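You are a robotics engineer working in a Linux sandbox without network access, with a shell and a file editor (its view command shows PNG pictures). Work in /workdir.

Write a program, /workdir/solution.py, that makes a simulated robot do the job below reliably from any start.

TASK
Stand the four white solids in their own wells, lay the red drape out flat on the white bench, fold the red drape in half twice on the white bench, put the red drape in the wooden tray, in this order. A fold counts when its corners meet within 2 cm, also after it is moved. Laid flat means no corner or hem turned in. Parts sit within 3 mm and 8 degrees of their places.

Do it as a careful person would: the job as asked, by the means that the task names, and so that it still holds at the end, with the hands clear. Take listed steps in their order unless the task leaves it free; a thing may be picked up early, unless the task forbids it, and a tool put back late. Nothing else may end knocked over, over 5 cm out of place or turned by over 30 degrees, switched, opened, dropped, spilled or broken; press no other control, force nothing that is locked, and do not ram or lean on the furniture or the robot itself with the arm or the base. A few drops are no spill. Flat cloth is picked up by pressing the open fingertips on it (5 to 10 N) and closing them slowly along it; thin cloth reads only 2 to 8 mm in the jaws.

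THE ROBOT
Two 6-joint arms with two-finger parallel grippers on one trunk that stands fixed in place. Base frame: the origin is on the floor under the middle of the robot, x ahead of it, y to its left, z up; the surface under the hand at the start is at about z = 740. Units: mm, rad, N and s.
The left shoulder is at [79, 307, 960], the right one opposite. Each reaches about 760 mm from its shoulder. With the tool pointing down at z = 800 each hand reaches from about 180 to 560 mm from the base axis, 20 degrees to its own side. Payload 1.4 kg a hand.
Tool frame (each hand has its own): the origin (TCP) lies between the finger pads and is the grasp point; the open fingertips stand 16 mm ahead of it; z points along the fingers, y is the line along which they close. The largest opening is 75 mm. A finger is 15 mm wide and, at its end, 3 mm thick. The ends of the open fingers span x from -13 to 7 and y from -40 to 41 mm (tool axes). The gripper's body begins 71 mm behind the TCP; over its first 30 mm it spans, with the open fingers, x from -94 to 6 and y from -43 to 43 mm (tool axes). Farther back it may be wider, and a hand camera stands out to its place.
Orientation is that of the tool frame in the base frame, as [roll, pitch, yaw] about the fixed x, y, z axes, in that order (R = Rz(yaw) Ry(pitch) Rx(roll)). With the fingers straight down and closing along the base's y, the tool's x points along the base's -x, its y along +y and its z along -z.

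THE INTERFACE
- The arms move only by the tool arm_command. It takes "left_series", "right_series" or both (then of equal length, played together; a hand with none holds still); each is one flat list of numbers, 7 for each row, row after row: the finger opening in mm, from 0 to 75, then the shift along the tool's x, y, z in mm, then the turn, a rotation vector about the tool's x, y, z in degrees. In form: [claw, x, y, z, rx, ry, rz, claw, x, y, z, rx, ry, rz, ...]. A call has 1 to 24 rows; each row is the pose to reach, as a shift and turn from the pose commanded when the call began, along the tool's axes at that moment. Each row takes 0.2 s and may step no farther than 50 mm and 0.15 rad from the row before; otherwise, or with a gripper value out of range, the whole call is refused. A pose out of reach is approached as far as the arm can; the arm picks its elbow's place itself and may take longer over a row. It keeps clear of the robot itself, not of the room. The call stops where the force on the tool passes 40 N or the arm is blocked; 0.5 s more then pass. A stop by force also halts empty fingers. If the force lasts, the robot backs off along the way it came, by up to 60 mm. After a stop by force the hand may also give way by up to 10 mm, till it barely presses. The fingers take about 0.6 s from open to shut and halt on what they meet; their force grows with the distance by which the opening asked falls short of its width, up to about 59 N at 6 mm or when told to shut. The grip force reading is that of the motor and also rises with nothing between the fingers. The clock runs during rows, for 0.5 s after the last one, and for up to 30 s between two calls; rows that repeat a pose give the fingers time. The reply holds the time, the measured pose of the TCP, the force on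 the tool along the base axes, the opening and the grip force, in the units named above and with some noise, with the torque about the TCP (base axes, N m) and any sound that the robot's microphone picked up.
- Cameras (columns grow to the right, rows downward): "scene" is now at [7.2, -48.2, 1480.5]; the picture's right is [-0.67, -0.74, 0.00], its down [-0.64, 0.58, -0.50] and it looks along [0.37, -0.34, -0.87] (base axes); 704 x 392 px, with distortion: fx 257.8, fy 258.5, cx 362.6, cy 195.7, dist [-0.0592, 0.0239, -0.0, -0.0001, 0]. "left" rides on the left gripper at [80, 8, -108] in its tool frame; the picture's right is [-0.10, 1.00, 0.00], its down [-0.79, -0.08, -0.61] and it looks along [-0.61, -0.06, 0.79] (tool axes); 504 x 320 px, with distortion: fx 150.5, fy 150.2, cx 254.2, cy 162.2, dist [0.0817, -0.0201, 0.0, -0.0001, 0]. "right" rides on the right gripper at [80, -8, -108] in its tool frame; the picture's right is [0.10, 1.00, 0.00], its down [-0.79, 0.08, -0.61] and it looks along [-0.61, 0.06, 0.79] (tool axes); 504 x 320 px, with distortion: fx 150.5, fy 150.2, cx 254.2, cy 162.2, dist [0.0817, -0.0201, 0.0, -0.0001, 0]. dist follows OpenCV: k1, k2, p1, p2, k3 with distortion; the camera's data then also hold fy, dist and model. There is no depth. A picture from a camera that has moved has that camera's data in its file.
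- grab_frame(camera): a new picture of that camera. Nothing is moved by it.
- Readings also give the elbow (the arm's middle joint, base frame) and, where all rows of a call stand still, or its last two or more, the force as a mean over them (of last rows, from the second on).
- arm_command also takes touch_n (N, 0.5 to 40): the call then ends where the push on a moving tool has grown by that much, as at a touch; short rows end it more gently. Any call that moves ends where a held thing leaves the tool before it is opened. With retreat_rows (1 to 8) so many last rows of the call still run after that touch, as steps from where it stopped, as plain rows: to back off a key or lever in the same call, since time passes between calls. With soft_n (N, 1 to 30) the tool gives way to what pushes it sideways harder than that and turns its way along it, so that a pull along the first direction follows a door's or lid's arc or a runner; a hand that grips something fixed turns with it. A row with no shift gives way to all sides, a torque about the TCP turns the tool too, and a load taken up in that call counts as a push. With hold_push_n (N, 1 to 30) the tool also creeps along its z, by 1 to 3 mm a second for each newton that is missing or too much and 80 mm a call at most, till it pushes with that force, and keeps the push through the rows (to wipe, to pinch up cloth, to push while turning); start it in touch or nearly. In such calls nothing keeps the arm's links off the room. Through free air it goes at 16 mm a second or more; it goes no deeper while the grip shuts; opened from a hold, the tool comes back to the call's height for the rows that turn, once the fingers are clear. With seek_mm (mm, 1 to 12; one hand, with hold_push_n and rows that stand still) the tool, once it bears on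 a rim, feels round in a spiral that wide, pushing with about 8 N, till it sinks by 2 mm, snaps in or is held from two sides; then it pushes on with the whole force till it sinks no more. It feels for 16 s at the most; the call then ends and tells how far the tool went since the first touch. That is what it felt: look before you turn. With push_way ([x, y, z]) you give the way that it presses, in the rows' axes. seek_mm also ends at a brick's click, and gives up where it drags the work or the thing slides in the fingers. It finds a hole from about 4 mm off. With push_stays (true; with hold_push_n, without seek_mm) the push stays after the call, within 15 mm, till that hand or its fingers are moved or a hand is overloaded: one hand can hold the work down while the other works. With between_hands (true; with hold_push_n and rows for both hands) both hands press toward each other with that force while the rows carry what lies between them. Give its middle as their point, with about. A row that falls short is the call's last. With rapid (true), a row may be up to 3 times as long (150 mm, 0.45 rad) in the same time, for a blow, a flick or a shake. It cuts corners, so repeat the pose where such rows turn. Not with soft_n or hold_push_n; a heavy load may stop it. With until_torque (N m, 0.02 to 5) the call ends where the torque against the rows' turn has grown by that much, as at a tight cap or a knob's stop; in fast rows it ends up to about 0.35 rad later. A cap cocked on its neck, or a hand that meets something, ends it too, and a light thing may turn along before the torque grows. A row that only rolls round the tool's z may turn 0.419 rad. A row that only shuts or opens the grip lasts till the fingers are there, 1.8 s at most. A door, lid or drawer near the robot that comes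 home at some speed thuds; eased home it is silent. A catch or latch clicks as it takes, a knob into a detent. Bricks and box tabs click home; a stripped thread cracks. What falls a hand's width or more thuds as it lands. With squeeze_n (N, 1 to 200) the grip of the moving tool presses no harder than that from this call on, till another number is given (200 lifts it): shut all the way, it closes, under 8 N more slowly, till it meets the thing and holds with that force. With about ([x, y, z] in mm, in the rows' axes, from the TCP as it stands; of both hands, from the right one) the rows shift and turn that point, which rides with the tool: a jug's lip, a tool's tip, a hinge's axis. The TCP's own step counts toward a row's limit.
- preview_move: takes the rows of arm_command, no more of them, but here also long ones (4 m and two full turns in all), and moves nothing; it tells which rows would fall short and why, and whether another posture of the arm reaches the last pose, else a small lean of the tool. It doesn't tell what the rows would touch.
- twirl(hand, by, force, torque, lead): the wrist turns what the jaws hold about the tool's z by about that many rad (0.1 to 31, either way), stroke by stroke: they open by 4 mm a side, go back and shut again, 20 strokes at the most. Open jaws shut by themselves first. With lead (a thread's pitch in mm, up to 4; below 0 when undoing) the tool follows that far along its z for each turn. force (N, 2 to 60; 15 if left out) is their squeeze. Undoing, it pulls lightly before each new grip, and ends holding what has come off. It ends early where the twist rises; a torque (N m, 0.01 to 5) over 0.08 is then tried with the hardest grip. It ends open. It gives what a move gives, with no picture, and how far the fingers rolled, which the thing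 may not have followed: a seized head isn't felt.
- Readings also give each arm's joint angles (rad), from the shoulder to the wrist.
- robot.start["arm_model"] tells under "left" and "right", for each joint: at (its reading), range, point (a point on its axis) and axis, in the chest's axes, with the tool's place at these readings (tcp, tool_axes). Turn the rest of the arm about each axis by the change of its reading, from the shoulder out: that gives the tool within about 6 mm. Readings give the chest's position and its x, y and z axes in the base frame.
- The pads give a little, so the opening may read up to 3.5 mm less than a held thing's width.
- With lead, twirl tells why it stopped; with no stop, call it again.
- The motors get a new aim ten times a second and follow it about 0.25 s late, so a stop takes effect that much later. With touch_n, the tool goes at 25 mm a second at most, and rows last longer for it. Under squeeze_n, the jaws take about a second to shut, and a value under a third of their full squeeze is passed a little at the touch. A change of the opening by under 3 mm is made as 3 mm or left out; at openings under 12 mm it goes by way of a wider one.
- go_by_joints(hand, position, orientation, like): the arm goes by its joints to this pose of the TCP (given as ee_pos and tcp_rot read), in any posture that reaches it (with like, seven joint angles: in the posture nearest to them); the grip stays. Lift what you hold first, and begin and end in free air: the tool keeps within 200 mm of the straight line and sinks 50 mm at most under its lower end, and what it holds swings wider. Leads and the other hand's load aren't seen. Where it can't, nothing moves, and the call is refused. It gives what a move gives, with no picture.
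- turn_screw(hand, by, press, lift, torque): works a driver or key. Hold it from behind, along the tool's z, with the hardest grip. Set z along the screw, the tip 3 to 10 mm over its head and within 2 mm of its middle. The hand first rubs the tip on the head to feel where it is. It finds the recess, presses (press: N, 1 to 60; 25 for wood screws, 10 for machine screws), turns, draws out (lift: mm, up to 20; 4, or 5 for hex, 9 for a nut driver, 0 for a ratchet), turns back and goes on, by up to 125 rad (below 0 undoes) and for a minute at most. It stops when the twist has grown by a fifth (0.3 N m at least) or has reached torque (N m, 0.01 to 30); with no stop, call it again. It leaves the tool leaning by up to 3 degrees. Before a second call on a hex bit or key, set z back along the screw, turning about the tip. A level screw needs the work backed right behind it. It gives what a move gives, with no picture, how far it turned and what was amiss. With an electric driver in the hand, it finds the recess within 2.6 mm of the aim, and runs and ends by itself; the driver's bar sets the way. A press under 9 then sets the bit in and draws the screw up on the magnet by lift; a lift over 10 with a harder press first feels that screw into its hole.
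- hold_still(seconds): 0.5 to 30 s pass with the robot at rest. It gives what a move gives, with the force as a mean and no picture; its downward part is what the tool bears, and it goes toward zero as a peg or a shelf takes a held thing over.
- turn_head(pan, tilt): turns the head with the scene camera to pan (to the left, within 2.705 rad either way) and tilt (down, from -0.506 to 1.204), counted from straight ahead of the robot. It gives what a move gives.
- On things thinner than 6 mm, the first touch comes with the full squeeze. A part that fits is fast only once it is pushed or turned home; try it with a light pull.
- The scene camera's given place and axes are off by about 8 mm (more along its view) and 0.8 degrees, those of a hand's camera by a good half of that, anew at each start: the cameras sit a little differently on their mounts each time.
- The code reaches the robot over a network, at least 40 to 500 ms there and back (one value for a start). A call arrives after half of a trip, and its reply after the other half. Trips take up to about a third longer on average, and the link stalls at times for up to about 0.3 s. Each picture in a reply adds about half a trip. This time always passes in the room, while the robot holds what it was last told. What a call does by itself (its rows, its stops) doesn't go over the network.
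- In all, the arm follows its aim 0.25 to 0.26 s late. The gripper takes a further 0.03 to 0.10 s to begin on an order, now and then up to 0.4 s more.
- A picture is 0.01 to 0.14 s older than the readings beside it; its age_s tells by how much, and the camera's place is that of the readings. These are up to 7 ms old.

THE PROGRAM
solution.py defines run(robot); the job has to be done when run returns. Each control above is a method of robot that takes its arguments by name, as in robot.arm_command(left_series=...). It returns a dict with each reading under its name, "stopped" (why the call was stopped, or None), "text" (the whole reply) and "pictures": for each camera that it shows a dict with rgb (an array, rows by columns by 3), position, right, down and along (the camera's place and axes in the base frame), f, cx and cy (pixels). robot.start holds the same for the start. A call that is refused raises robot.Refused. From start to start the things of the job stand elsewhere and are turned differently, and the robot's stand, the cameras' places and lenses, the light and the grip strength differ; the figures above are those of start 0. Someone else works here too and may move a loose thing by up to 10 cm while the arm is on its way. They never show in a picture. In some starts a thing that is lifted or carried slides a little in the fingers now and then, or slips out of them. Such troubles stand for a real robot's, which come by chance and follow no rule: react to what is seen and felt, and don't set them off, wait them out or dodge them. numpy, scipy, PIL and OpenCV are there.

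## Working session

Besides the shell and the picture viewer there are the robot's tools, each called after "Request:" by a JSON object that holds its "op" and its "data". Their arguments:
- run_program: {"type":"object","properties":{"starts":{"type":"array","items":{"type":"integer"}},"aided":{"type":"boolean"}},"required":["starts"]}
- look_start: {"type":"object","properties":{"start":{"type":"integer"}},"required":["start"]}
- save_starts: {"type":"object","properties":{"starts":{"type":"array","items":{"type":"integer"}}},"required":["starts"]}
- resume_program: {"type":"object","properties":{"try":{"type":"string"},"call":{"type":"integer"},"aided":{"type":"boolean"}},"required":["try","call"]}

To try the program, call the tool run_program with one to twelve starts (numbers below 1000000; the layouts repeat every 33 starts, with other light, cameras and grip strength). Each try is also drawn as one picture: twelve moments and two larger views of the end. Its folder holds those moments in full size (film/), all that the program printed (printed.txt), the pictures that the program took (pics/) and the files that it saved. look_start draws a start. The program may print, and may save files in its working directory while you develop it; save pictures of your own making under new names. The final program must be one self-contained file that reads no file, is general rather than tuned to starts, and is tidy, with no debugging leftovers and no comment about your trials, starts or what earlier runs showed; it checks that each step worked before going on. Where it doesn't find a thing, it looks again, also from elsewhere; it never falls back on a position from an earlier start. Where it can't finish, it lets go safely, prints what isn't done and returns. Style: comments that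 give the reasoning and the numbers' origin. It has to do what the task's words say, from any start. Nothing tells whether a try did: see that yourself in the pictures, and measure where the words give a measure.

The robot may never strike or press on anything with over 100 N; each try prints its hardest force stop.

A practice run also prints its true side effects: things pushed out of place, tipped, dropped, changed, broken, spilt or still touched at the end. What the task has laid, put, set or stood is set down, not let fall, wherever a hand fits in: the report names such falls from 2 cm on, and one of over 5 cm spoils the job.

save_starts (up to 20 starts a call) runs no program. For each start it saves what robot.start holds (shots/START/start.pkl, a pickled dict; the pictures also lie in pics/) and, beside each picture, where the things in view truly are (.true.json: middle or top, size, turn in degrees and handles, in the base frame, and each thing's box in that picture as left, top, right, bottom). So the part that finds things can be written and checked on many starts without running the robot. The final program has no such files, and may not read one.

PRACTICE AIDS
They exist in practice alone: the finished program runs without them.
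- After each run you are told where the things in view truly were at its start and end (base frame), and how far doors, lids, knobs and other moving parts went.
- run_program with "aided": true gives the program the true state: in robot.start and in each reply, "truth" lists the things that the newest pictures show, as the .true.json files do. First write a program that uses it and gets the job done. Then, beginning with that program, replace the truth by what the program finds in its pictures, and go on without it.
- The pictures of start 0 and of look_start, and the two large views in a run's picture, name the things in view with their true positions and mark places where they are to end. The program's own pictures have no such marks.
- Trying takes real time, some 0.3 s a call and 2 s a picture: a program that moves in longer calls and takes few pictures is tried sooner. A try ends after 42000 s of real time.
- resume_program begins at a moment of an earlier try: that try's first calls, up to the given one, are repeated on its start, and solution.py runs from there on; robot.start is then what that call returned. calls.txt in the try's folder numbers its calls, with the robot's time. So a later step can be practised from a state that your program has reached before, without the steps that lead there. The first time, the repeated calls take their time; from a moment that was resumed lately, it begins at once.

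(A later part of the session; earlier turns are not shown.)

```bash
cd /workdir; cat src/75_hands.py
```

```text
# -------------------------------------------------------- handling the drape

FINGERTIP = np.array([0.0, 0.0, TIP])
TIP_HALF = 7.0  # half the length of a fingertip's end
PRESS = 7.0  # N
FIRM = 10.0  # N; with less, the wrist's friction can keep one of two open fingers off the cloth
LIGHT = 4.0  # N; this gathers only the top layer
EMPTY = 0.6  # shut fingers read 0 mm, with one layer between them 1.4 mm or more


class Pinch:
    """Where the two fingertips come down: the inner one on the cloth, where it stays, and the
    outer one on the bench beside it, from where it shoves the edge against the other."""

    span = 58.0
    tipped = 0.033  # rad; the outer finger stands 2 mm lower, so that no edge gets under it
    drift = 0.5     # the share of the span by which the hand moves as it shuts
    rise = 0.0      # the height of the point midway between the fingertips

    def __init__(self, inner, way, merit=0.0, span=None):
        self.inner, self.way, self.merit, self.span = at_height(inner, BENCH_Z), way, merit, span or self.span
        self.p, self.outer = self.inner - self.span / 2 * way, self.inner - self.span * way
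        self.yaw = heading(way) + np.pi / 2


class Pleat(Pinch):
    """A pinch with both fingertips on the cloth.

    The cloth keeps the crease of a pinch, so that an edge stays turned in after it.
    A pleat, though, can be drawn flat again by the fingers that made it.
    """

    span, tipped = 56.0, 0.0
    drift = 0.35   # a hand that is ahead of its fingers rocks onto the inner one
    margin = 16.0  # from the hems to the outer fingertip, which may land 8 mm off
    depth = span + margin


class CornerPleat(Pleat):
    """A short pleat, for a corner that juts out of a heap by little."""

    span, margin = 48.0, 10.0


class DiagonalPleat(Pleat):
    """A pleat across a corner; two of them are opened by pulling the corners apart."""

    span, margin = 58.0, 28.0


class Toe(DiagonalPleat):
    """The fingers of such a pleat when it is open again; only the outer one bears on the cloth."""

    tipped, drift = 0.12, 0.0
    rise = DiagonalPleat.span / 2 * np.sin(tipped)


class MiddlePleat(Pleat):
    """A pleat that both fingers gather alike, so that its ridge forms midway."""

    span, drift = 50.0, 0.0


class Scoop(Pinch):
    """Slanted fingers, of which the outer one slides under an edge that stands up, 2 mm over the bench."""

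    span, tipped = 40.0, 0.55
    rise = 2 + span / 2 * np.sin(tipped)


class Dab(Pinch):
    """Shut fingertips that only press on the cloth."""

    span, tipped = 0.0, 0.0


class Spread(Dab):
    """Open fingertips that only press on the cloth."""

    span = 74.0


def dabs(place, way):
    """Ways to press shut fingertips on a place."""
    return [Dab(place, rz(turn) @ way) for turn in np.arange(4) * np.pi / 4]


def diagonal_pleat(corner, hems, kind=DiagonalPleat):
    """A pleat whose crest cuts a corner off, given the ways of the two hems from there."""
    way = unit(hems[0] + hems[1])
    return kind(corner + (kind.margin + kind.span) * way, way)


def hem_ways(left, right):
    """The ways of the two hems from either end of a third, as seen from outside the cloth."""
    along = unit(right - left)
    return [(way, np.cross(UP, along)) for way in (along, -along)]


def middle_pleats(left, right, margins=(Pleat.margin, Pleat.margin), kind=MiddlePleat):
    """Pleats at both ends of a line along which the drape is to be lifted."""
    along = unit(right - left)
    away = np.cross(UP, along)
    return [kind(end + margin * way + kind.span / 2 * away, away)
            for end, way, margin in zip((left, right), (along, -along), margins)]


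def tip_pinches(point, hems, across):
    """Ways to pinch a tip of the cloth; it hangs best from fingers that close across the lifted edge."""
    middle = unit(hems[0] + hems[1])
    # From here on the cloth is wide enough for a fingertip that is a few millimetres off.
    base = point + min(14 / norm(np.cross(middle, hems[0])), 30) * middle
    ways = [rz(np.radians(skew)) @ middle for skew in range(-45, 46, 15)]
    return [Pinch(base + 30 * way, way, 0.2 * way @ across) for way in ways]


def corner_pleats(tip, across, deeper):
    """Ways to pleat a tip, so much deeper in than its width demands."""
    lifted, side = sorted(tip.hems, key=lambda hem: hem @ across)
    outer = tip.p + (Pleat.margin * lifted + CornerPleat.margin * side) / max(np.sin(tip.angle), 0.45)
    ways = (unit(side + share * lifted) for share in (0.0, 0.25, 0.55, 1.0))
    return [CornerPleat(outer + (deeper + CornerPleat.span) * way, way, way @ side - 0.6) for way in ways]


class Grip:
    """A way for an arm to stand on a pinch."""

    def __init__(self, arm, pinch, yaw, lean):
        self.arm, self.pinch, self.yaw, self.lean = arm, pinch, yaw, lean
        self.R = turn_matrix(pinch.tipped * np.cross(pinch.way, UP)) @ tool_turn(yaw, lean)
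        self.facing = np.sign(self.R[:, 1] @ pinch.way)  # which of the fingers is the inner one
        self.merit = pinch.merit - 0.3 * lean ** 2
        # From the middle of a fingertip's end to its lowest corner.
        self.heel = -TIP_HALF * np.clip(8 * self.R[2, 0], -1, 1) * self.R[:, 0]
        self.q = arm.joints(*self.pose())

    def turns_into(self, other):
        """Whether the hand gets from this grip to another with the same finger inside, by the short way round."""
        return (self.arm, self.facing) == (other.arm, other.facing) and abs(self.yaw - other.yaw) < 2.2

    @property
    def pull(self):
        """A push with which the fingertips draw the cloth outward."""
        return -PRESS * (UP + 0.4 * self.pinch.way)

    def may_pull(self):
        """Whether the command for that keeps clear of the robot's body; it lies up to 35 mm beyond the soft hand."""
        return body_gap(self.arm.hand, self.q - self.arm.offset + self.arm.spring(self.q, self.pull)) > 1

    def pose(self, height=0.0, shut=False):
        """The tool's pose with the lowest corners of its fingertips so high over the bench."""
        middle = self.pinch.p + shut * self.pinch.drift * self.pinch.span * self.pinch.way
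        return middle + (self.pinch.rise + height - self.heel[2]) * UP - self.R @ FINGERTIP, self.R


def resampled(points, count):
    """So many points at even steps along a broken line, its first point left out."""
    return spread_over(points, count, np.cumsum(np.append(0, norm(np.diff(points, axis=0)) + 1e-6)))


def give_way(wishes, tilts, obstacles=()):
    """Tilt hands about their fingertips ({arm: (place, turn)}) no more than reach, obstacles and each other demand.

    The search begins at tilts, a rotation vector for each hand. Gives the new
    tilts, the joint angles by hand, and by how much the worst margin falls short.
    """
    def poses(x):
        turns = [turn_matrix(tilt) @ R for tilt, (_, R) in zip(x.reshape(-1, 3), wishes.values())]
        return {arm: (tip - R @ FINGERTIP, R) for R, (arm, (tip, _)) in zip(turns, wishes.items())}

    def joints(x):
        return {arm.hand: arm.joints(*pose) for arm, pose in poses(x).items()}

    def lacks(x):
        margins = [arm.leeways(*pose) - 0.1 for arm, pose in poses(x).items()]
        for p, R in poses(x).values():
            balls = OPEN_HAND[BEHIND_FINGERS]
            margins += [[(thing.gap(p + balls[:, :3] @ R.T) - balls[:, 3] - 12).min() / 100] for thing in obstacles]
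        if len(wishes) == 2:
            margins.append([(arms_gap(**joints(x)) - ARMS_APART) / 150])
        return np.maximum(-np.concatenate(margins), 0)

    def residuals(x):
        # A twist about the vertical wrinkles the cloth more than a tilt does.
        return np.concatenate([x * np.tile([1, 1, 1.5], len(wishes)), 0.7 * (x - tilts), 15 * lacks(x)])

    if tilts.any() or lacks(tilts).any():
        tilts = least_squares(lambda x: residuals(x - 1), tilts + 1, diff_step=2e-3, ftol=1e-2, xtol=1e-3,
                              x_scale=0.1, max_nfev=25).x.round(3) - 1
    return tilts, joints(tilts), lacks(tilts).max()


def tilted(toward, degrees):
    """The turn that takes the top of an upright hand that way."""
    return turn_matrix(np.radians(degrees) * np.cross(UP, toward))


def openings(grips):
    return {grip.arm: grip.pinch.span for grip in grips}


def fingertips(pose):
    return pose[0] + pose[1] @ FINGERTIP


class Hands:
    """Pinching, carrying and releasing cloth."""

    def __init__(self, cell):
        self.cell = cell
        self.held = {}     # the grip of each arm that holds cloth
        self.bearing = {}  # the turn that is wished for its hand
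        self.tilt = {}     # and how that has given way

    def obstacles(self, tray):
        """What the hands must keep clear of; of the tray, only its walls."""
        walls = [TRAY_WALL.at(tray.place(136 * level(side)), tray.R @ rz(side)) for side in np.arange(4) * np.pi / 2]
        return walls + [thing for thing in self.cell.obstacles(but=SHEET) if thing is not self.cell.tray]

    def grips(self, arm, pinches, tray=None):
        """The grips of an arm on any of the pinches that are within its reach, the best first."""
        grips, obstacles, balls = [], self.obstacles(tray or self.cell.tray), hand_balls(pinches[0].span)
        balls = balls[balls[:, 2] < 0]  # the fingertips are meant to touch the bench
        pinches = [pinch for pinch in pinches if min(
            thing.gap(np.linspace(pinch.outer, pinch.inner, 4) + 6 * UP).min() for thing in obstacles) > 15]
        for pinch, flip in itertools.product(pinches, (0, np.pi)):
            azimuth = heading(pinch.p - arm.shoulder)
            for lean in LEANS:
                grip = Grip(arm, pinch, azimuth + wrap(pinch.yaw + flip - azimuth), lean)
                ease = self.cell.ease(arm, *grip.pose(), balls, obstacles)
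                grip.merit += min(ease, 0.45) - 0.03 * abs(grip.yaw - azimuth)
                grips += [grip] * bool(ease > 0.05)
        return sorted(grips, key=lambda grip: -grip.merit)

    def pair(self, for_left, for_right, suits=bool, tray=None, apart=ARMS_APART):
        """The best grips of both hands, on their choices of pinches, that keep the arms apart, or None."""
        lefts = list(filter(suits, self.grips(self.cell.left, for_left, tray)))
        pairs = itertools.product(lefts, lefts and filter(suits, self.grips(self.cell.right, for_right, tray)))
        for pair in sorted(pairs, key=lambda pair: -pair[0].merit - pair[1].merit)[:8000]:
            if (arms_gap(pair[0].q, pair[1].q) > apart
                    and arms_gap(*(grip.arm.joints(*grip.pose(LIFT)) for grip in pair)) > apart):
                return pair
        return None

    def toes(self, ends):
        """The fingers on the ends of a hem that has been set down."""
        return [[diagonal_pleat(end, hems, Toe)] for end, hems in zip(ends, hem_ways(*ends))]

    def hem_pair(self, pleats, goals):
        """Grips on the ends of a hem with which it can be set down again at goals, or None."""
        landings = [grip for arm, toes in zip(self.cell.arms, self.toes(goals)) for grip in self.grips(arm, toes)]
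        for ends in list(filter(Grip.may_pull, landings)), landings:
            grips = self.pair(*zip(pleats), lambda grip: any(map(grip.turns_into, ends)))
            if grips:
                return grips
        return None

    def hover(self, grips):
        self.cell.travel_all({grip.arm: grip.pose(LIFT) for grip in grips}, claw=openings(grips), rest=0)
        self.cell.play({grip.arm: grip.arm.line(*grip.pose(40), 20) for grip in grips})

    def approach(self, grips, outline):
        """Bring the hands over their pinches, and see that the drape still lies as in outline."""
        cell = self.cell
        self.hover(grips)
        views = [cell.look(grip.arm) for grip in grips]
        shares = [outline.agreement(view, grip.pinch.p) for grip, view in zip(grips, views)]
        for grip, view in zip(grips, views): show(view, [], "over" + grip.arm.hand[0], [outline.points[::3], [grip.pinch.inner, grip.pinch.outer]], 1)  # dev
        for grip, share in zip(grips, shares): print("   agreement %.2f" % share, grip.arm.hand, grip.pinch.inner[:2], np.degrees([grip.yaw, grip.lean]).round(), "%.2f" % grip.merit, type(grip.pinch).__name__)  # dev
        if min(shares) < 0.75:
            # Glare can hide the cloth's colour from a hand's camera, so the head has the last word.
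            view = cell.glance()
            if min(outline.agreement(view, grip.pinch.p) for grip in grips) < 0.88:
                raise Moved("the drape no longer lies where it was seen")
            self.hover(grips)

    def press(self, grips, force, within=np.inf, twice=()):
        """Set the fingertips down, within so many mm along the line on which they close, and press them on.

        Under the push the cloth goes along with them, so it is the first touch that counts.
        The grips in twice are lifted and set down once more in any case.
        """
        cell, arms = self.cell, [grip.arm for grip in grips]
        cell.play({grip.arm: grip.arm.line(*grip.pose(30), 20, rows=3) for grip in grips}, claw=openings(grips))
        cell.settle(arms, tries=2)
        # A push that begins in the air would swing the soft hand aside.
        cell.play({grip.arm: grip.arm.line(*grip.pose(-1), 5) for grip in grips}, rest=1)
        if any(arm.pose[0][2] > arm.goal[0][2] + 18 for arm in arms):
            raise Moved("a finger has landed on something")
        print("   touch", *[arm.pose[0] - arm.goal[0] for arm in arms])  # dev
        for anyway in twice, (), (), ():
            misses = {grip: (grip.pinch.p - fingertips(grip.arm.pose)) @ grip.pinch.way for grip in grips}
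            if within < 99: print("   misses", np.array(list(misses.values())))  # dev
            aims = {grip.arm: grip.arm.goal[0] + 0.7 * miss * grip.pinch.way
                    for grip, miss in misses.items() if abs(miss) > within or grip in anyway}
            if not aims:
                break
            cell.play({arm: arm.line(arm.goal[0] + 8 * UP, rows=2) + [arm.joints(aim + 20 * UP, arm.goal[1])] * 2
                       for arm, aim in aims.items()}, rest=0)
            cell.play({arm: arm.line(aim, step=5) for arm, aim in aims.items()}, rest=1)
        cell.play({arm: arm.line(arm.goal[0] + UP, rows=3) for arm in arms}, push=-force * UP)
        for grip in grips:
            self.bearing[grip.arm], self.tilt[grip.arm] = grip.R, np.zeros(3)

    def pinch(self, grips, force):
        """Press the open fingertips down, close them slowly and lift them a little.

        It takes the force only to start the pleat; at the end it would draw in more cloth than was meant.
        """
        cell, arms = self.cell, [grip.arm for grip in grips]
        self.press(grips, force)
        for arm in arms: print("   pressed", arm.hand, arm.pose[0] - arm.goal[0], arm.force)  # dev
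        self.held.update({grip.arm: grip for grip in grips})
< truncated lines 314-338 >
...n the end, and by how much each row falls short of its margins.
        """
        lines = [[fingertips(arm.goal), *points] for arm, points in ways.items()]
        count = int(max(*150 * norm(list(vectors.values())),
                        *(norm(np.diff(line, axis=0)).sum() for line in lines)) / step) + 1
        tilts, rows, lacks = np.concatenate([self.tilt[arm] for arm in ways]), [], []
        for t, *places in zip(np.arange(1, count + 1) / count, *(resampled(line, count) for line in lines)):
            near = [thing for thing in self.cell.obstacles(but=SHEET) if thing.gap(np.array(places)).min() < 180]
            tilts, joints, lack = give_way({arm: (p, turn_matrix(t * vectors[arm]) @ self.bearing[arm])
                                            for arm, p in zip(ways, places)}, tilts, near)
            rows.append(joints)
            lacks.append(lack)
        return rows, tilts.reshape(-1, 3), lacks

    def carry(self, ways, turn=np.eye(3), step=25.0, **options):
        """Take the fingertips along broken lines while the hands turn by a matrix, or by one each."""
        vectors = {arm: turn_vector(turn[arm] if isinstance(turn, dict) else turn) for arm in ways}
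        rows, tilts, lacks = self.course(ways, vectors, step)
        if max(lacks) > 0.02 or abs(tilts).max() > 0.5: print("   lack %.2f" % max(lacks), np.degrees(tilts).round().ravel())  # dev
        if max(lacks) > 0.2:
            raise Failed("the hands cannot carry the drape that way")
        for arm, tilt in zip(ways, tilts):
            self.tilt[arm], self.bearing[arm] = tilt, turn_matrix(vectors[arm]) @ self.bearing[arm]
        self.cell.play({arm: [row[arm.hand] for row in rows] for arm in ways}, **options)
        if any(arm.claw == 0 and arm.width < EMPTY for arm in self.held):
            raise Failed("the drape has slipped from the fingers")

    def can_hold(self, ways):
        """Whether the hands, borne as they are, get along these ways with ease."""
        _, tilts, lacks = self.course(ways, {arm: np.zeros(3) for arm in ways}, 25.0)
        return max(lacks) < 0.03 and norm(tilts).max() < 1.4

    def slide_plan(self, start, end, turn):
        """The best grips at both ends of a slide, during which the hand turns; None if there are none."""
        plans = []
        for arm, way in itertools.product(self.cell.arms, np.arange(12) * np.pi / 12):
            ends = [self.grips(arm, [Spread(p + Spread.span / 2 * level(yaw), level(yaw))])
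                    for p, yaw in ((start, way), (end, way + turn))]
            plans += [(a.merit + b.merit, a, b) for a, b in itertools.product(*ends) if abs(b.yaw - a.yaw - turn) < 1]
        return max(plans, key=first)[1:] if plans else None

    def slide(self, outline, start, end, turn):
        """Press two spread fingertips on the folded drape and take it along the bench."""
        plan = self.slide_plan(start, end, turn)
        if not plan:
            raise Failed("no hand can slide the folded drape there")
        start, end = plan
        self.approach([start], outline)
        self.press([start], 4)
        count = int(max(norm(end.pinch.p - start.pinch.p) / 12, abs(end.yaw - start.yaw) / 0.08)) + 2
        knots = spread_over([(grip.yaw, grip.lean, *grip.pinch.p) for grip in (start, end)], count)
        rows = [Grip(start.arm, Dab(p, level(yaw + np.pi / 2)), yaw, lean).q for yaw, lean, *p in knots]
        self.cell.play({start.arm: rows}, push=-3 * UP)
        print("   slid", start.arm.pose[0] - start.arm.goal[0], start.arm.force, np.degrees(turn_vector(start.arm.pose[1] @ start.arm.goal[1].T)))  # dev
        self.cell.move(start.arm, start.arm.goal[0] + LIFT * UP, step=12, rest=0)

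    @property
    def span(self):
        """How far the fingertips of the two hands are apart."""
        return norm(fingertips(self.cell.left.pose) - fingertips(self.cell.right.pose))

    def raise_both(self, height, rest=2):
        self.carry({arm: [fingertips(arm.goal) + height * UP] for arm in self.cell.arms}, step=16, rest=rest)

    def draw(self, outline, spots, middle, turn):
        """Press on two spots of the drape and slide them along the bench, to a new middle and by a turn."""
        start, arms = spots.mean(0), self.cell.arms
        grips = self.pair(*(dabs(spot, unit(spot - start)) for spot in spots))
        if not grips:
            raise Failed("the hands cannot both reach the drape")
        self.approach(grips, outline)
        self.press(grips, 3)
        # The hands part a little, lest they push up a ridge.
        self.carry({arm: [at_height(start + t * (middle - start), BENCH_Z + 2)
                          + rz(t * turn) @ (arm_of + 4 * t * unit(arm_of))
                          for t in np.linspace(0, 1, 9)[1:]] for arm, arm_of in zip(arms, spots - start)},
                   rz(turn), step=12, push=-2 * UP)
        self.raise_both(LIFT)

    def smooth(self, left, right, inward):
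        """Stroke two corners outward, which topples one that stands up, press them flat and pull their hem taut.

        The pull goes along the threads; across them it would ruck the cloth up.
        """
        cell, along = self.cell, unit(left - right)
        outward = dict(zip(cell.arms, (along, -along)))
        ways = [unit(inward - way) for way in outward.values()]
        grips = self.pair(*(dabs(corner + 14 * way, along) for corner, way in zip((left, right), ways)),
                          apart=ARMS_APART + 70)  # the strokes begin so much closer together
        if not grips:
            return
        self.hover(grips)
        cell.play({grip.arm: grip.arm.line(grip.pose(25)[0] + 50 * way, step=15) for grip, way in zip(grips, ways)},
                  rest=0)
        cell.play({grip.arm: grip.arm.line(grip.pose(8)[0] + 45 * way, step=6) for grip, way in zip(grips, ways)})
        cell.settle(cell.arms, tries=1)
        print("   skim", *[arm.pose[0] - arm.goal[0] for arm in cell.arms])  # dev
        cell.play({grip.arm: grip.arm.line(*grip.pose(7), 9) for grip in grips}, rest=1)
        cell.play({grip.arm: grip.arm.line(*grip.pose(), rows=3) for grip in grips}, push=-6 * UP)
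        was = self.span  # dev
        cell.play({arm: arm.line(arm.goal[0] + 12 * way, rows=5) for arm, way in outward.items()},
                  push={arm: 6.0 * (0.5 * way - UP) for arm, way in outward.items()})
        print("   pulled %.0f" % (self.span - was), *[(arm.pose[0] - arm.goal[0]) for arm in cell.arms])  # dev
        self.ease_off(outward)

    def flatten(self, corner, hems):
        """Look closely at a corner and stroke it out if need be; gives how blunt it is left, None if unseen."""
        cell, inward = self.cell, unit(hems.sum(0))
        pinches = [Dab(corner + 15 * inward, rz(turn) @ inward, -0.2 * abs(turn))
                   for turn in np.arange(-3, 5) * np.pi / 8]
        grips = [grip for arm in cell.arms for grip in self.grips(arm, pinches)]
        if not grips:
            return None
        grip = max(grips, key=lambda grip: grip.merit)
        cell.park([arm for arm in cell.arms if arm is not grip.arm])
        cell.travel(grip.arm, *grip.pose(LIFT), rest=0)
        for strokes in range(3):
            cell.move(grip.arm, *grip.pose(40), step=20, claw=Pleat.span)
            view = cell.look(grip.arm)
            seen = corner_seen(view, corner, hems)
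            show(view, [], "corner", [[corner], [seen[0] if seen else corner]], 1); corner_truth(corner, seen, grip, view, inward, strokes)  # dev
            if not seen:
                return None
            # Seen from over the cloth, a tip that stands up 12 mm looks as if it lay farther out.
            slant = (view.p - corner) @ inward / (view.p[2] - BENCH_Z)
            if strokes == 2 or seen[1] < (6.5 if strokes else np.clip(6 - 12 * slant, 3, 5.5)):
                return seen[1]
            self.stroke(grip, seen[0], inward, np.clip(25 + 2 * seen[1], 36, 65), strokes)

    def stroke(self, grip, corner, inward, length, again):
        """Skim the shut fingertips outward to the very tip of a corner, and press it down."""
        def place(depth, height):
            return grip.pose(height)[0] + at_height(corner + depth * inward - grip.pinch.p - grip.heel, 0)

        cell, arm = self.cell, grip.arm
        cell.move(arm, place(length, 28), step=12, claw=0.0, rest=1)
        cell.move(arm, place(length, 7 - 3 * again), step=6)
        cell.settle([arm], tries=1)
        print("   skim", arm.pose[0] - arm.goal[0])  # dev
        cell.move(arm, place(5.5, 6 - 3 * again), step=8, rest=1)
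        print("   skimmed", arm.pose[0] - arm.goal[0], "%.1f" % ((fingertips(arm.pose) + grip.heel - corner) @ inward))  # dev
        cell.play({arm: arm.line(place(5.5, 0), rows=3)}, push=-5 * (UP + 0.3 * inward))
        print("   dabbed", arm.pose[0] - arm.goal[0], "%.1f" % ((fingertips(arm.pose) + grip.heel - corner) @ inward))  # dev
        cell.move(arm, place(5.5, 22), step=8, rest=0)

    def ease_off(self, outward):
        """End a pull ({arm: its way}) and rise; hands that rose while pulling would snatch the cloth along."""
        self.cell.play({arm: arm.line(arm.goal[0] - 4 * way, rows=2) for arm, way in outward.items()},
                       push=-3 * UP, rest=0)
        self.cell.play({arm: arm.line(arm.goal[0] + LIFT * UP, step=15) for arm in outward}, rest=0)

    def abreast(self, frame, span, *stations):
        """Ways for both hands, span apart, through stations (x, z) of a frame."""
        return {arm: [frame.place(np.array([x, side * span / 2, z])) for x, z in stations]
                for arm, side in zip(self.cell.arms, (1, -1))}

    def landing(self, ends):
        """The grips in which the hands that hold a hem leave its ends at these places."""
        for suits in Grip.may_pull, bool:
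            grips = self.pair(*self.toes(ends), lambda grip: suits(grip) and self.held[grip.arm].turns_into(grip))
            if grips:
                return grips
        raise Failed("the hem cannot be set down there")

    def turns_to(self, bearings):
        return {arm: R @ self.bearing[arm].T for arm, R in bearings.items()}

    def set_down(self, grips, span):
        """Bring the pleated corners down from the far side, press on their flaps and draw them apart.

        The fingers land pointing outward while they close in a little, which splays the flaps out.
        """
        cell, inner = self.cell, np.array([grip.pinch.inner for grip in grips])
        along = unit(inner[0] - inner[1])
        frame = SHEET.at(inner.mean(0), rz(heading(along) - np.pi / 2))
        splayed = {grip.arm: tilted(grip.pinch.way, 35) @ grip.R for grip in grips}
        self.carry(self.abreast(frame, span, (62, 52)), self.turns_to(splayed), step=20, rest=0)
        self.carry(self.abreast(frame, span, (42, 34)), step=12, rest=0)
        self.carry(self.abreast(frame, span - 20, (40, 8)), step=8, rest=0)
        self.held, outward = {}, dict(zip(cell.arms, (along, -along)))
        pushes = {grip.arm: grip.pull for grip in grips}

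        def slide(apart, station, **options):
            places = self.abreast(frame, apart, station)
            return {grip.arm: grip.arm.line(places[grip.arm][0] - grip.R @ FINGERTIP, grip.R, **options)
                    for grip in grips}

        cell.play(slide(span - 20, (36, -1), step=25))
        cell.stay(cell.arms, 2, push=-PRESS * UP, rest=0)
        trace(cell, "set", frame, False)  # dev
        cell.play(slide(span, (0, -1), step=9), push=pushes, rest=0)
        cell.play(slide(span + 14, (-20, Toe.rise - 1), rows=9), Toe.span, pushes, rest=0)
        trace(cell, "opened", frame, False)  # dev
        was = norm(cell.left.pose[0] - cell.right.pose[0])  # dev
        cell.play({arm: arm.line(arm.goal[0] + 8 * way, rows=3) for arm, way in outward.items()},
                  push={arm: PRESS * (0.5 * way - UP) for arm, way in outward.items()})
        print("   tauten %.0f" % (norm(cell.left.pose[0] - cell.right.pose[0]) - was), *[(arm.pose[0] - arm.goal[0], arm.force) for arm in cell.arms])  # dev
        self.ease_off(outward)

    def release(self, toward, opening=50.0, comb=()):
        """Open toward one side only, so that the finger that bears on the cloth doesn't drag it, and rise.

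        The pinched hem stands up between the fingers and would topple back. To comb it flat,
        the fingertips first pass points that are given from where they are, with heights over the bench.
        """
        opened, ways, middle = {}, {}, np.mean([arm.goal[0] for arm in self.held], 0)
        for arm in self.held:
            p, R = arm.goal
            out = opening / 2 * R[:, 1] * np.sign(R[:, 1] @ (toward + 0.5 * unit(p - middle)))
            opened[arm] = [fingertips(arm.goal) + out + 2 * max(0.0, -out[2]) * UP]
            foot = at_height(opened[arm][0], BENCH_Z + abs(out[2]) + TIP_HALF * abs(R[2, 0]))
            ways[arm] = opened[arm] + [foot + point for point in comb]
        self.carry(opened, step=6, claw=opening)
        self.carry({arm: way + [way[-1] + LIFT * UP] for arm, way in ways.items()}, step=10 if len(comb) else 20)
        self.held = {}

    def give_up(self, site):
        """After a mishap: lower what is still held onto the site, and get the hands clear."""
        cell = self.cell
        self.held = {arm: grip for arm, grip in self.held.items() if arm.claw == 0 and arm.width > EMPTY}
        idle = [arm for arm in cell.arms if arm not in self.held]
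        try:
            if idle:
                cell.let_go(idle, Pinch.span)
                cell.park(idle)
            if self.held:
                tips = {arm: fingertips(arm.goal) for arm in self.held}
                middle = np.mean(list(tips.values()), 0)
                # Cloth that hangs is drawn out over the site; cloth that lies is left there.
                way = [at_height(middle, BENCH_Z + 20)]
                if middle[2] > CLEAR_Z:
                    way = site.place(np.array([[-60, 0, middle[2] - BENCH_Z], [130, 0, 20]]))
                self.carry({arm: tip - middle + np.array(way) for arm, tip in tips.items()}, step=20)
                self.release(site.R[:, 0])
        except Failed as trouble:
            print(f"Letting go where the hands are: {trouble}.")
            for arm in cell.arms:
                arm.claw = Pinch.span
            cell.back_off(cell.arms)
            self.held = {}

    def stretch(self, most):
        """Draw the hands apart till the cloth between them is taut; gives their distance."""
        left, right = arms = self.cell.arms
        while True:
            ends = [fingertips(arm.goal) for arm in arms]
            asked, span = norm(ends[0] - ends[1]), self.span
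            if asked - span > 18 or asked > most:
                print("   stretch %.0f %.0f" % (asked, span))  # dev
                return span
            out = 10 * unit(ends[0] - ends[1])
            self.carry({left: [ends[0] + out], right: [ends[1] - out]})
```

```bash
cd /workdir; cat src/70_see_drape.py; cat src/x_dev.py src/x_check.py
```

```text
# ---------------------------------------------------------- seeing the drape

CLOTH_Z = BENCH_Z + 1.5
OUTLINE_STEP = 2.0
ZOOM = 3  # outlines are traced in a picture enlarged so many times
REDNESS = np.float32([1, -2, 1])  # this mix of the colours is near zero for white, grey, wood and blue alike


def cloth_mask(view):
    """The drape in the enlarged picture, cut where its colour is half blended with the ground's."""
    redness = view.colour @ REDNESS
    core = cv2.morphologyEx(np.uint8(view.red & (redness > 0.05)), cv2.MORPH_OPEN, disc(1))
    share = redness / np.maximum(cv2.dilate(cv2.blur(redness, (3, 3)), disc(2)), 0.05)
    share = np.maximum(share * cv2.dilate(core, disc(2)), cv2.erode(core, disc(1)))
    return np.uint8(cv2.resize(share, None, fx=ZOOM, fy=ZOOM, interpolation=cv2.INTER_LINEAR) > 0.5)


def corner_seen(view, place, hems):
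    """Where the two hems near a place meet, and how far from there the cloth ends; None if the view doesn't show it."""
    steps = np.arange(-35, 75)
    spots = at_height(place, CLOTH_Z) + np.dstack(np.meshgrid(steps, steps, indexing="ij")) @ hems
    redness = sample(cv2.GaussianBlur(view.colour @ REDNESS, (0, 0), 0.5), view.project(spots))
    cloth = np.uint8(redness > np.maximum(0.45 * cv2.dilate(redness, disc(3)), 0.06))
    cloth = cv2.morphologyEx(cloth, cv2.MORPH_OPEN, disc(1))
    if cloth.mean() < 0.2:  # a corner at the place itself would cover nearly half of the spots
        return None
    points, meeting = np.argwhere(cloth), [-steps[0]] * 2
    for _ in range(2):
        starts = np.clip(meeting, 0, 60).astype(int) + 12
        meeting = [np.median(rows[:, at:at + 36].argmax(0)) for rows, at in zip((cloth, cloth.T), starts[::-1])]
    tip = points[points.sum(1) <= points.sum(1).min() + 1].mean(0)
    return spots[0, 0] + meeting @ hems, norm(tip - meeting)


def fit_line(points):
    """A point on the best line, its direction from the first point on, and the scatter about it."""
    middle = points.mean(0)
    _, spread, axes = np.linalg.svd(points - middle, full_matrices=False)
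    return middle, axes[0] * np.sign(axes[0] @ (points[-1] - points[0])), spread[1] / len(points) ** 0.5


def crossing(one, other):
    """Where two fitted lines meet."""
    return one[0] + one[1] * np.linalg.lstsq(np.array([one[1], -other[1]]).T, other[0] - one[0], rcond=None)[0][0]


class Tip:
    """A place where an outline juts out, with the two edges that lead away from it."""

    def __init__(self, outline, index):
        self.index = index
        runs = [outline.run(index, way * DRAPE) for way in (1, -1)]
        # The picture's blur rounds off the first few millimetres.
        lines = [fit_line(run[3:22]) for run in runs]
        _, self.hems, scatters = zip(*lines)
        self.angle = np.arccos(np.clip(np.dot(*self.hems), -1, 1))
        self.bluntness = norm(crossing(*lines) - runs[0][0])
        self.p = crossing(*lines) if self.bluntness < 7 else runs[0][0]
        self.scatter = max(scatters)
        self.lengths = [self.smooth_length(run) for run in runs]
        inside = self.p + np.mgrid[8:41:4, 8:41:4].reshape(2, -1).T @ np.array(self.hems)
        self.roughness = np.log(sample(outline.view.grey, outline.view.project(inside)) + 0.02).std()
        doubts = [(self.angle - np.pi / 2) / 0.2, self.bluntness / 10, self.scatter / 1.0, self.roughness / 0.1,
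                  60 / sum(self.lengths)]
        self.cornerness = 1 / (1 + np.square(doubts).sum() ** 2)

    @staticmethod
    def smooth_length(run):
        """How far an edge goes on without a kink."""
        ways = unit(run[10:] - run[3:-7])
        kinks = np.append((ways[7:] * ways[:-7]).sum(1) < np.cos(0.4), True)
        return (kinks.argmax() + 12) * OUTLINE_STEP


class Outline:
    """The drape's outline in a view, as points on the bench, anticlockwise."""

    def __init__(self, view):
        self.view = view
        contours = cv2.findContours(cloth_mask(view), cv2.RETR_EXTERNAL, cv2.CHAIN_APPROX_NONE)[0]
        contour = max(contours, key=cv2.contourArea, default=())
        if len(contour) < 60 * ZOOM:
            raise Failed("the drape is not to be seen")
        points = view.on_plane((contour[:, 0] + 0.5) / ZOOM - 0.5, CLOTH_Z)
        points = np.clip(np.mean([np.roll(points, k, 0) for k in range(-2, 3)], 0), -1200, 1200)
        area = cv2.contourArea(np.float32(points[:, :2]), oriented=True)
        points, self.area = points[::1 if area > 0 else -1], abs(area)
        way = np.cumsum(norm(points - np.roll(points, 1, 0)))
        stops = np.arange(0, way[-1], OUTLINE_STEP)
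        self.points = np.array([np.interp(stops, way, k, period=way[-1]) for k in points.T]).T

    def run(self, index, length):
        """The points from index on for so many mm, clockwise if that is below zero."""
        steps = np.sign(length) * np.arange(abs(length) / OUTLINE_STEP)
        return self.points[(index + steps.astype(int)) % len(self.points)]

    def tips(self):
        ahead, behind = (unit(np.roll(self.points, k, 0) - self.points) for k in (-9, 9))
        turn = np.arctan2(np.cross(ahead, behind)[:, 2], -(ahead * behind).sum(1))
        sharpest = turn >= np.max([np.roll(turn, k) for k in range(-9, 10)], 0)
        # Where the robot cuts the outline off, one of its dark parts lies right beside it.
        robot = np.uint8((self.view.open == 0) & ~self.view.red & (self.view.grey < 0.5))
        seen = sample(cv2.dilate(robot, disc(3)), self.view.project(self.points)) == 0
        return [Tip(self, i) for i in np.flatnonzero(sharpest & seen & (turn > 0.45))]

    def end(self, way):
        """The tip that lies farthest that way."""
        return Tip(self, (self.points @ way).argmax())

    def chord(self, place, way):
        """The first and the last point of the outline on the line that runs through a place that way."""
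        off = abs((self.points - place) @ np.cross(UP, way))
        points = self.points[off < off.min() + OUTLINE_STEP]
        return points[np.argsort(points @ way)[[0, -1]]]

    def lack(self, place):
        """How far a place lies outside the outline."""
        return -cv2.pointPolygonTest(np.float32(self.points[:, :2]), tuple(place[:2]), True)

    def agreement(self, view, place):
        """How well another view agrees on the cloth round a place: its overlap over the union."""
        spots = at_height(place, CLOTH_Z) + np.mgrid[-90:91:6, -90:91:6, 0:1].reshape(3, -1).T
        (was_red, was_bare), (is_red, is_bare) = (sample(np.dstack([v.red & v.open, v.bench]), v.project(spots)).T
                                                  for v in (self.view, view))
        overlap = (was_red & is_red).sum() + 1
        return overlap / (overlap + (was_red & is_bare | was_bare & is_red).sum())

    def edge(self, place, out, along):
        """How far beyond a place the edge lies that faces out, over the 50 mm that follow along it; or None."""
        normals = np.cross(unit(np.roll(self.points, -4, 0) - np.roll(self.points, 4, 0)), UP)
        bare = sample(self.view.open, self.view.project(self.points + 3 * normals)) > 0
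        beyond, aside = (self.points - place) @ out, (self.points - place) @ along
        beyond = beyond[bare & (normals @ out > 0.85) & (abs(beyond) < 30) & (abs(aside - 25) < 25)]
        return np.median(beyond) if len(beyond) > 5 else None


class Quad:
    """Four corners fitted to an outline, anticlockwise from the far left one as seen along yaw."""

    def __init__(self, outline, yaw):
        self.outline = outline
        box = cv2.boxPoints(cv2.minAreaRect(np.float32(outline.points[:, :2])))
        ways = sorted(box - box.mean(0), key=lambda way: (heading(way) - yaw) % (2 * np.pi))
        # Each corner is the point that lies farthest out between the box's two sides there.
        ends = [(outline.points[:, :2] @ (unit(way - ways[i - 1]) + unit(way - ways[i - 3]))).argmax()
                for i, way in enumerate(ways)]
        runs = [outline.run(a, max(30, (b - a) % len(outline.points)) * OUTLINE_STEP)
                for a, b in zip(ends, np.roll(ends, -1))]
        # The sides' ends are left out, so that a corner that is turned in is found where it belongs.
        self.corners = np.array([crossing(*(fit_line(run[len(run) // 9:len(run) * 2 // 5])
                                            for run in (runs[i - 1][::-1], runs[i]))) for i in range(4)])
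        sides = np.roll(self.corners, -1, 0) - self.corners
        self.p, self.lengths, self.out = self.corners.mean(0), norm(sides), np.cross(unit(sides), UP)
        self.middles = self.corners + sides / 2
        self.blunt = np.array([outline.lack(corner) for corner in self.corners])
        self.waves = np.array([abs((run[len(run) // 9:-len(run) // 9] - corner) @ out).max()
                               for run, corner, out in zip(runs, self.corners, self.out)])
        print("   quad", self.p[:2], "len", self.lengths, "blunt", self.blunt, "waves", self.waves, "area %.3f" % (outline.area / DRAPE ** 2))  # dev
import os, pickle, time, traceback
np.set_printoptions(precision=1, suppress=True, linewidth=170)
T0, LIMIT = time.time(), 3300
_log = open("log.txt", "w")
_texts = open("texts.txt", "w")
def print(*a):
    _log.write(" ".join(map(str, a)).replace(".0,", ",").replace(".0]", "]") + "\n"); _log.flush()
TRUTH, SPY = {}, []
START = int(os.getcwd().split("start")[-1].split("_")[0]) if "start" in os.getcwd() else -1
def show(view, things, tag, points=(), scale=2):
    im = cv2.resize(np.clip(view.colour[..., ::-1] * 215, 0, 255).astype(np.uint8), None, fx=scale, fy=scale, interpolation=cv2.INTER_CUBIC)
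    sets = [t.place(t.edges(view.p)[0]) for t in things if t] + [np.reshape(p, (-1, 3)) for p in points]
    for P, col in zip(sets, itertools.cycle([(0, 255, 0), (255, 0, 0), (0, 255, 255), (255, 0, 255), (255, 255, 0)])):
        for u in view.project(P):
            if abs(u).max() < 5000: cv2.circle(im, tuple(int(round(16 * ((x + .5) * scale - .5))) for x in u), 16 if len(P) > 8 else 40, col, -1, cv2.LINE_AA, 4)
    name = "dbg_%03d_%s" % (SPY[0].calls, tag); cv2.imwrite(name + ".jpg", im)
    v = copy.copy(view); v.evidence = {}; v.colour = v.colour.astype(np.float16); v.grey = None
    pickle.dump(dict(view={k: x for k, x in v.__dict__.items() if k != "camera"}, things=[(t.name, t.p, t.R) for t in things if t], points=points, truth=dict(TRUTH)), open(name + ".pkl", "wb"))
def miss(solid):
    t = next((t for n, t in TRUTH.items() if n.endswith(solid.name) and "centre" in t), None)
    return t and "vs truth %s tilt %.0f/%d" % (solid.p - t["centre"], np.degrees(np.arccos(min(1, solid.R[2, 2]))), t["tilt"])
class Spy:
    """Counts calls and keeps the truth."""
    def __init__(self, robot):
        self._r = robot; self.start = robot.start; self.Refused = robot.Refused; self.calls = 0; self.truth = TRUTH; SPY.append(self); self._see(robot.start)
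    def _see(self, r):
        self.truth.update({t["name"]: t for t in r.get("truth") or []})
    def __getattr__(self, name):
        f = getattr(self._r, name)
        def call(**kw):
            if time.time() - T0 > LIMIT: raise TimeoutError("dev limit")
            self.calls += 1; r = f(**kw); self._see(r)
            _texts.write("%d %s %r\n" % (self.calls, name, {k: v for k, v in r.items() if k in ("text", "stopped")})); _texts.flush()
            return r
        return call
def run(robot):
    try: main(Spy(robot))
    except Exception: print(traceback.format_exc())
    print("real %.0f cpu %.0f" % (time.time() - T0, time.process_time()))
def drape(tag=""):
    d = TRUTH.get("red drape")
    if d: print("DRAPE", tag, d["own_corners"], "open", d["lies_open"], "top", d["top_z"], "call", SPY[0].calls, "real %.0f" % (time.time() - T0))
def keep(cell, **more):
    g = cell.first_glance, cell.robot, cell.reply; cell.first_glance = cell.robot = cell.reply = None
    def plain(o):
        if isinstance(o, (Arm, Camera, Prism)): return {k: v for k, v in o.__dict__.items() if k != "arm"}
    pickle.dump(dict(arms=[plain(a) for a in cell.arms], cams=[plain(c) for c in cell.cameras.values()], things={k: plain(getattr(cell, k)) for k in ("holder", "tray", "board", "bench")},
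                     solids={k: (s.p, s.R) for k, s in cell.solids.items()}, seated=cell.seated, homes={k: (s.p, s.R) for k, s in cell.homes.items()}, more=more), open("keep_%03d.pkl" % SPY[0].calls, "wb"))
    cell.first_glance, cell.robot, cell.reply = g
def restore(robot, run, call):
    d = pickle.load(open("/workdir/runs/%s/keep_%03d.pkl" % (run, call), "rb")); robot.calls = call
    robot.start = dict(pickle.load(open("/workdir/shots/0/start.pkl", "rb")), **{k: v for k, v in robot.start.items() if k != "pictures"})
    c = Cell(robot)
    for o, s in zip(c.arms + list(c.cameras.values()), d["arms"] + d["cams"]): o.__dict__.update(s)
    for k, s in d["things"].items(): o = copy.copy(HOLDER); o.__dict__.update(s); setattr(c, k, o)
    shapes = {s.name: s for s in SOLIDS + [HOLDER, TRAY]}
    c.solids = {k: shapes[k].at(*v) for k, v in d["solids"].items()}; c.homes = {k: shapes[k].at(*v) for k, v in d["homes"].items()}; c.seated = d["seated"]
    return c, d["more"]
def own(): return np.array(TRUTH["red drape"]["own_corners"], float) * [1, 1, 0] + BENCH_Z * UP
def variant():
    v = open("/tmp/variants").read().split("\n"); open("/tmp/variants", "w").write("\n".join(v[1:])); print("VARIANT", v[0]); return eval("dict(%s)" % v[0])
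def tips(cell): print("     tips", *[fingertips(a.pose) for a in cell.arms if a.claw == 0], [a.width for a in cell.arms if a.claw == 0])
def is_corner(p): return "red drape" in TRUTH and "".join(str(i) for i, d in enumerate(norm(own() - p)) if d < 25)
def gaps(n, R):
    """Where the corners lie from the lowest one, in axes R (x toward the free hems)."""
    if "red drape" not in TRUTH: return
    o = np.array(TRUTH["red drape"]["own_corners"], float) @ R
    if n == 1:
        o = o[np.argsort(-o[:, 1])]; pairs = [p[np.argsort(p[:, 2])] for p in (o[:2], o[2:])]
        print("GAPS1", *[(p[1] - p[0]).round() for p in pairs], "worst %.0f" % max(norm(p[1] - p[0]) for p in pairs))
    else:
        o = o[np.argsort(o[:, 2])]; print("GAPS%d" % n, *(o[1:] - o[0]).round(), "worst %.0f xy %.0f" % (cdist(o, o).max(), cdist(o[:, :2], o[:, :2]).max()))
def inframe(cell, f):
    if "red drape" in TRUTH: print("   FRAME corners", *((np.array(TRUTH["red drape"]["own_corners"]) - f.p) @ f.R).round(), "tips", *[((fingertips(a.pose) - f.p) @ f.R).round() for a in cell.arms if a.claw == 0])
def layers(spine):
    if "red drape" in TRUTH:
        o = np.array(TRUTH["red drape"]["own_corners"], float) @ rz(heading(-spine))
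        print("GAPS3", *(o - o.mean(0)).round(), "worst %.0f" % cdist(o, o).max())
FRAME = []
def trace(cell, tag, frame=None, look=None):
    """Corners in their own order, in a frame."""
    if frame is not None: FRAME[:] = [frame]
    if "red drape" not in TRUTH: return
    f = FRAME[0]
    if look is not False: show(cell.look(*([look] if look else [])), [], tag)
    o = (np.array(TRUTH["red drape"]["own_corners"], float) - f.p) @ f.R
    s = lambda v: ",".join("%d" % round(x) for x in v)
    print("T", tag, "x", s(o[:, 0]), "y", s(o[:, 1]), "z", s(o[:, 2]), "top %d" % (TRUTH["red drape"]["top_z"] - 740), *["tip %s w%.1f" % (s((fingertips(a.pose) - f.p) @ f.R), a.width) for a in cell.arms if a.pose[0][2] < 800 or a.claw == 0],
          "WORST %d" % cdist(o, o).max() if cdist(o, o).max() < 100 else "")
def sides(tag):
    if "red drape" not in TRUTH: return
    d = TRUTH["red drape"]; o = np.array(d["own_corners"], float); s = norm(o - np.roll(o, -1, 0))
    v = np.append(s, norm(o[:2] - o[2:])).round() if "flat" in tag else np.sort(s)[:2].round() if tag == "fold1" else round(cdist(o, o).max())
    print("RESULT", tag, v, "z", o[:, 2] - 740, "top", d["top_z"] - 740, "open", d["lies_open"], "call", SPY[0].calls, "real %.0f" % (time.time() - T0))
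def unseated(cell):
    """Practice without the first step: the solids on the board are obstacles."""
    if not cell.seated:
        for s in SOLIDS:
            t = next((t for n, t in TRUTH.items() if n.endswith(s.name) and "centre" in t), None)
            if t: cell.solids[s.name] = s.at(np.array(t["centre"], float))
def close_up(hands, quad):
    try: close_up1(hands, quad)
    except Exception as e: print("close_up", repr(e))
def close_up1(hands, quad):
    """Pictures of the packet's far right corner."""
    cell = hands.cell; spot = quad.corners[3] - 25 * (quad.out[2] + quad.out[3])
    grips = hands.grips(cell.right, dabs(spot, quad.out[3]))
    if grips:
        g = max(grips, key=lambda g: g.R[:, 0] @ unit(quad.corners[3] - quad.p) + g.merit)
        cell.travel(g.arm, *g.pose(LIFT), claw=75.0, rest=0); cell.move(g.arm, *g.pose(22), step=20, rest=3)
        show(cell.look(g.arm), [], "close", [quad.corners]); cell.move(g.arm, *g.pose(LIFT), rest=0)
def corner_truth(corner, seen, grip, view, inward, strokes):
    t = ""
    if "red drape" in TRUTH:
        o = np.array(TRUTH["red drape"]["own_corners"], float); i = norm((o - corner)[:, :2]).argmin(); s = norm(o - np.roll(o, -1, 0))
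        t = "own %d z %d sides %d %d" % (i, o[i, 2] - 740, s[i], s[i - 1]) + (" in %.1f" % ((o[i] - seen[0]) @ inward) if seen else "")
    print("CORNER", strokes, grip.arm.hand, corner[:2].round(), "lean %d turn %d slant %.2f" % (np.degrees(grip.lean), np.degrees(wrap(heading(grip.pinch.way) - heading(inward))), (view.p - corner) @ inward / (view.p[2] - 740)),
          "blunt %.1f off %s" % (seen[1], (seen[0] - corner)[:2].round()) if seen else "UNSEEN", t, "call", SPY[0].calls)
def again(job): pass


def main(robot):
    cell, _ = restore(robot, "169_start207", 212)
    cell.note(robot.hold_still(seconds=0.5))
    for a in cell.arms: cell.resync(a); a.forget_aim(); a.claw = OPEN
    seating = Seating(cell)
    cell.first_glance = cell.glance()
    print(*["%s %s/%d" % (n, t["centre"], t["tilt"]) for n, t in TRUTH.items() if "tilt" in t])
    for _ in range(6):
        for s in SOLIDS: cell.solids[s.name] = seated_pose(s, cell.holder); cell.seated.add(s.name)
        seating.check()
    keep(cell)
    seating.finish()
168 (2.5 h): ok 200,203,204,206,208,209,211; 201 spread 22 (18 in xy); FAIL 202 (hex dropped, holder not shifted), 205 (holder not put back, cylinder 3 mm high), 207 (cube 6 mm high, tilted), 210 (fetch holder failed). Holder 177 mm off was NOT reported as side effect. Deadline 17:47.

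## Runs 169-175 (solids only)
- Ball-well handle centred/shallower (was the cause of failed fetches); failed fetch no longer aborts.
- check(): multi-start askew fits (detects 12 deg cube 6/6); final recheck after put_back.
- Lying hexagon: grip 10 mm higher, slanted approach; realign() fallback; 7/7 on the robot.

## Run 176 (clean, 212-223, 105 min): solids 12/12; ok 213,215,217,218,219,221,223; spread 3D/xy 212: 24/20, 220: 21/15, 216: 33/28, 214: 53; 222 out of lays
```

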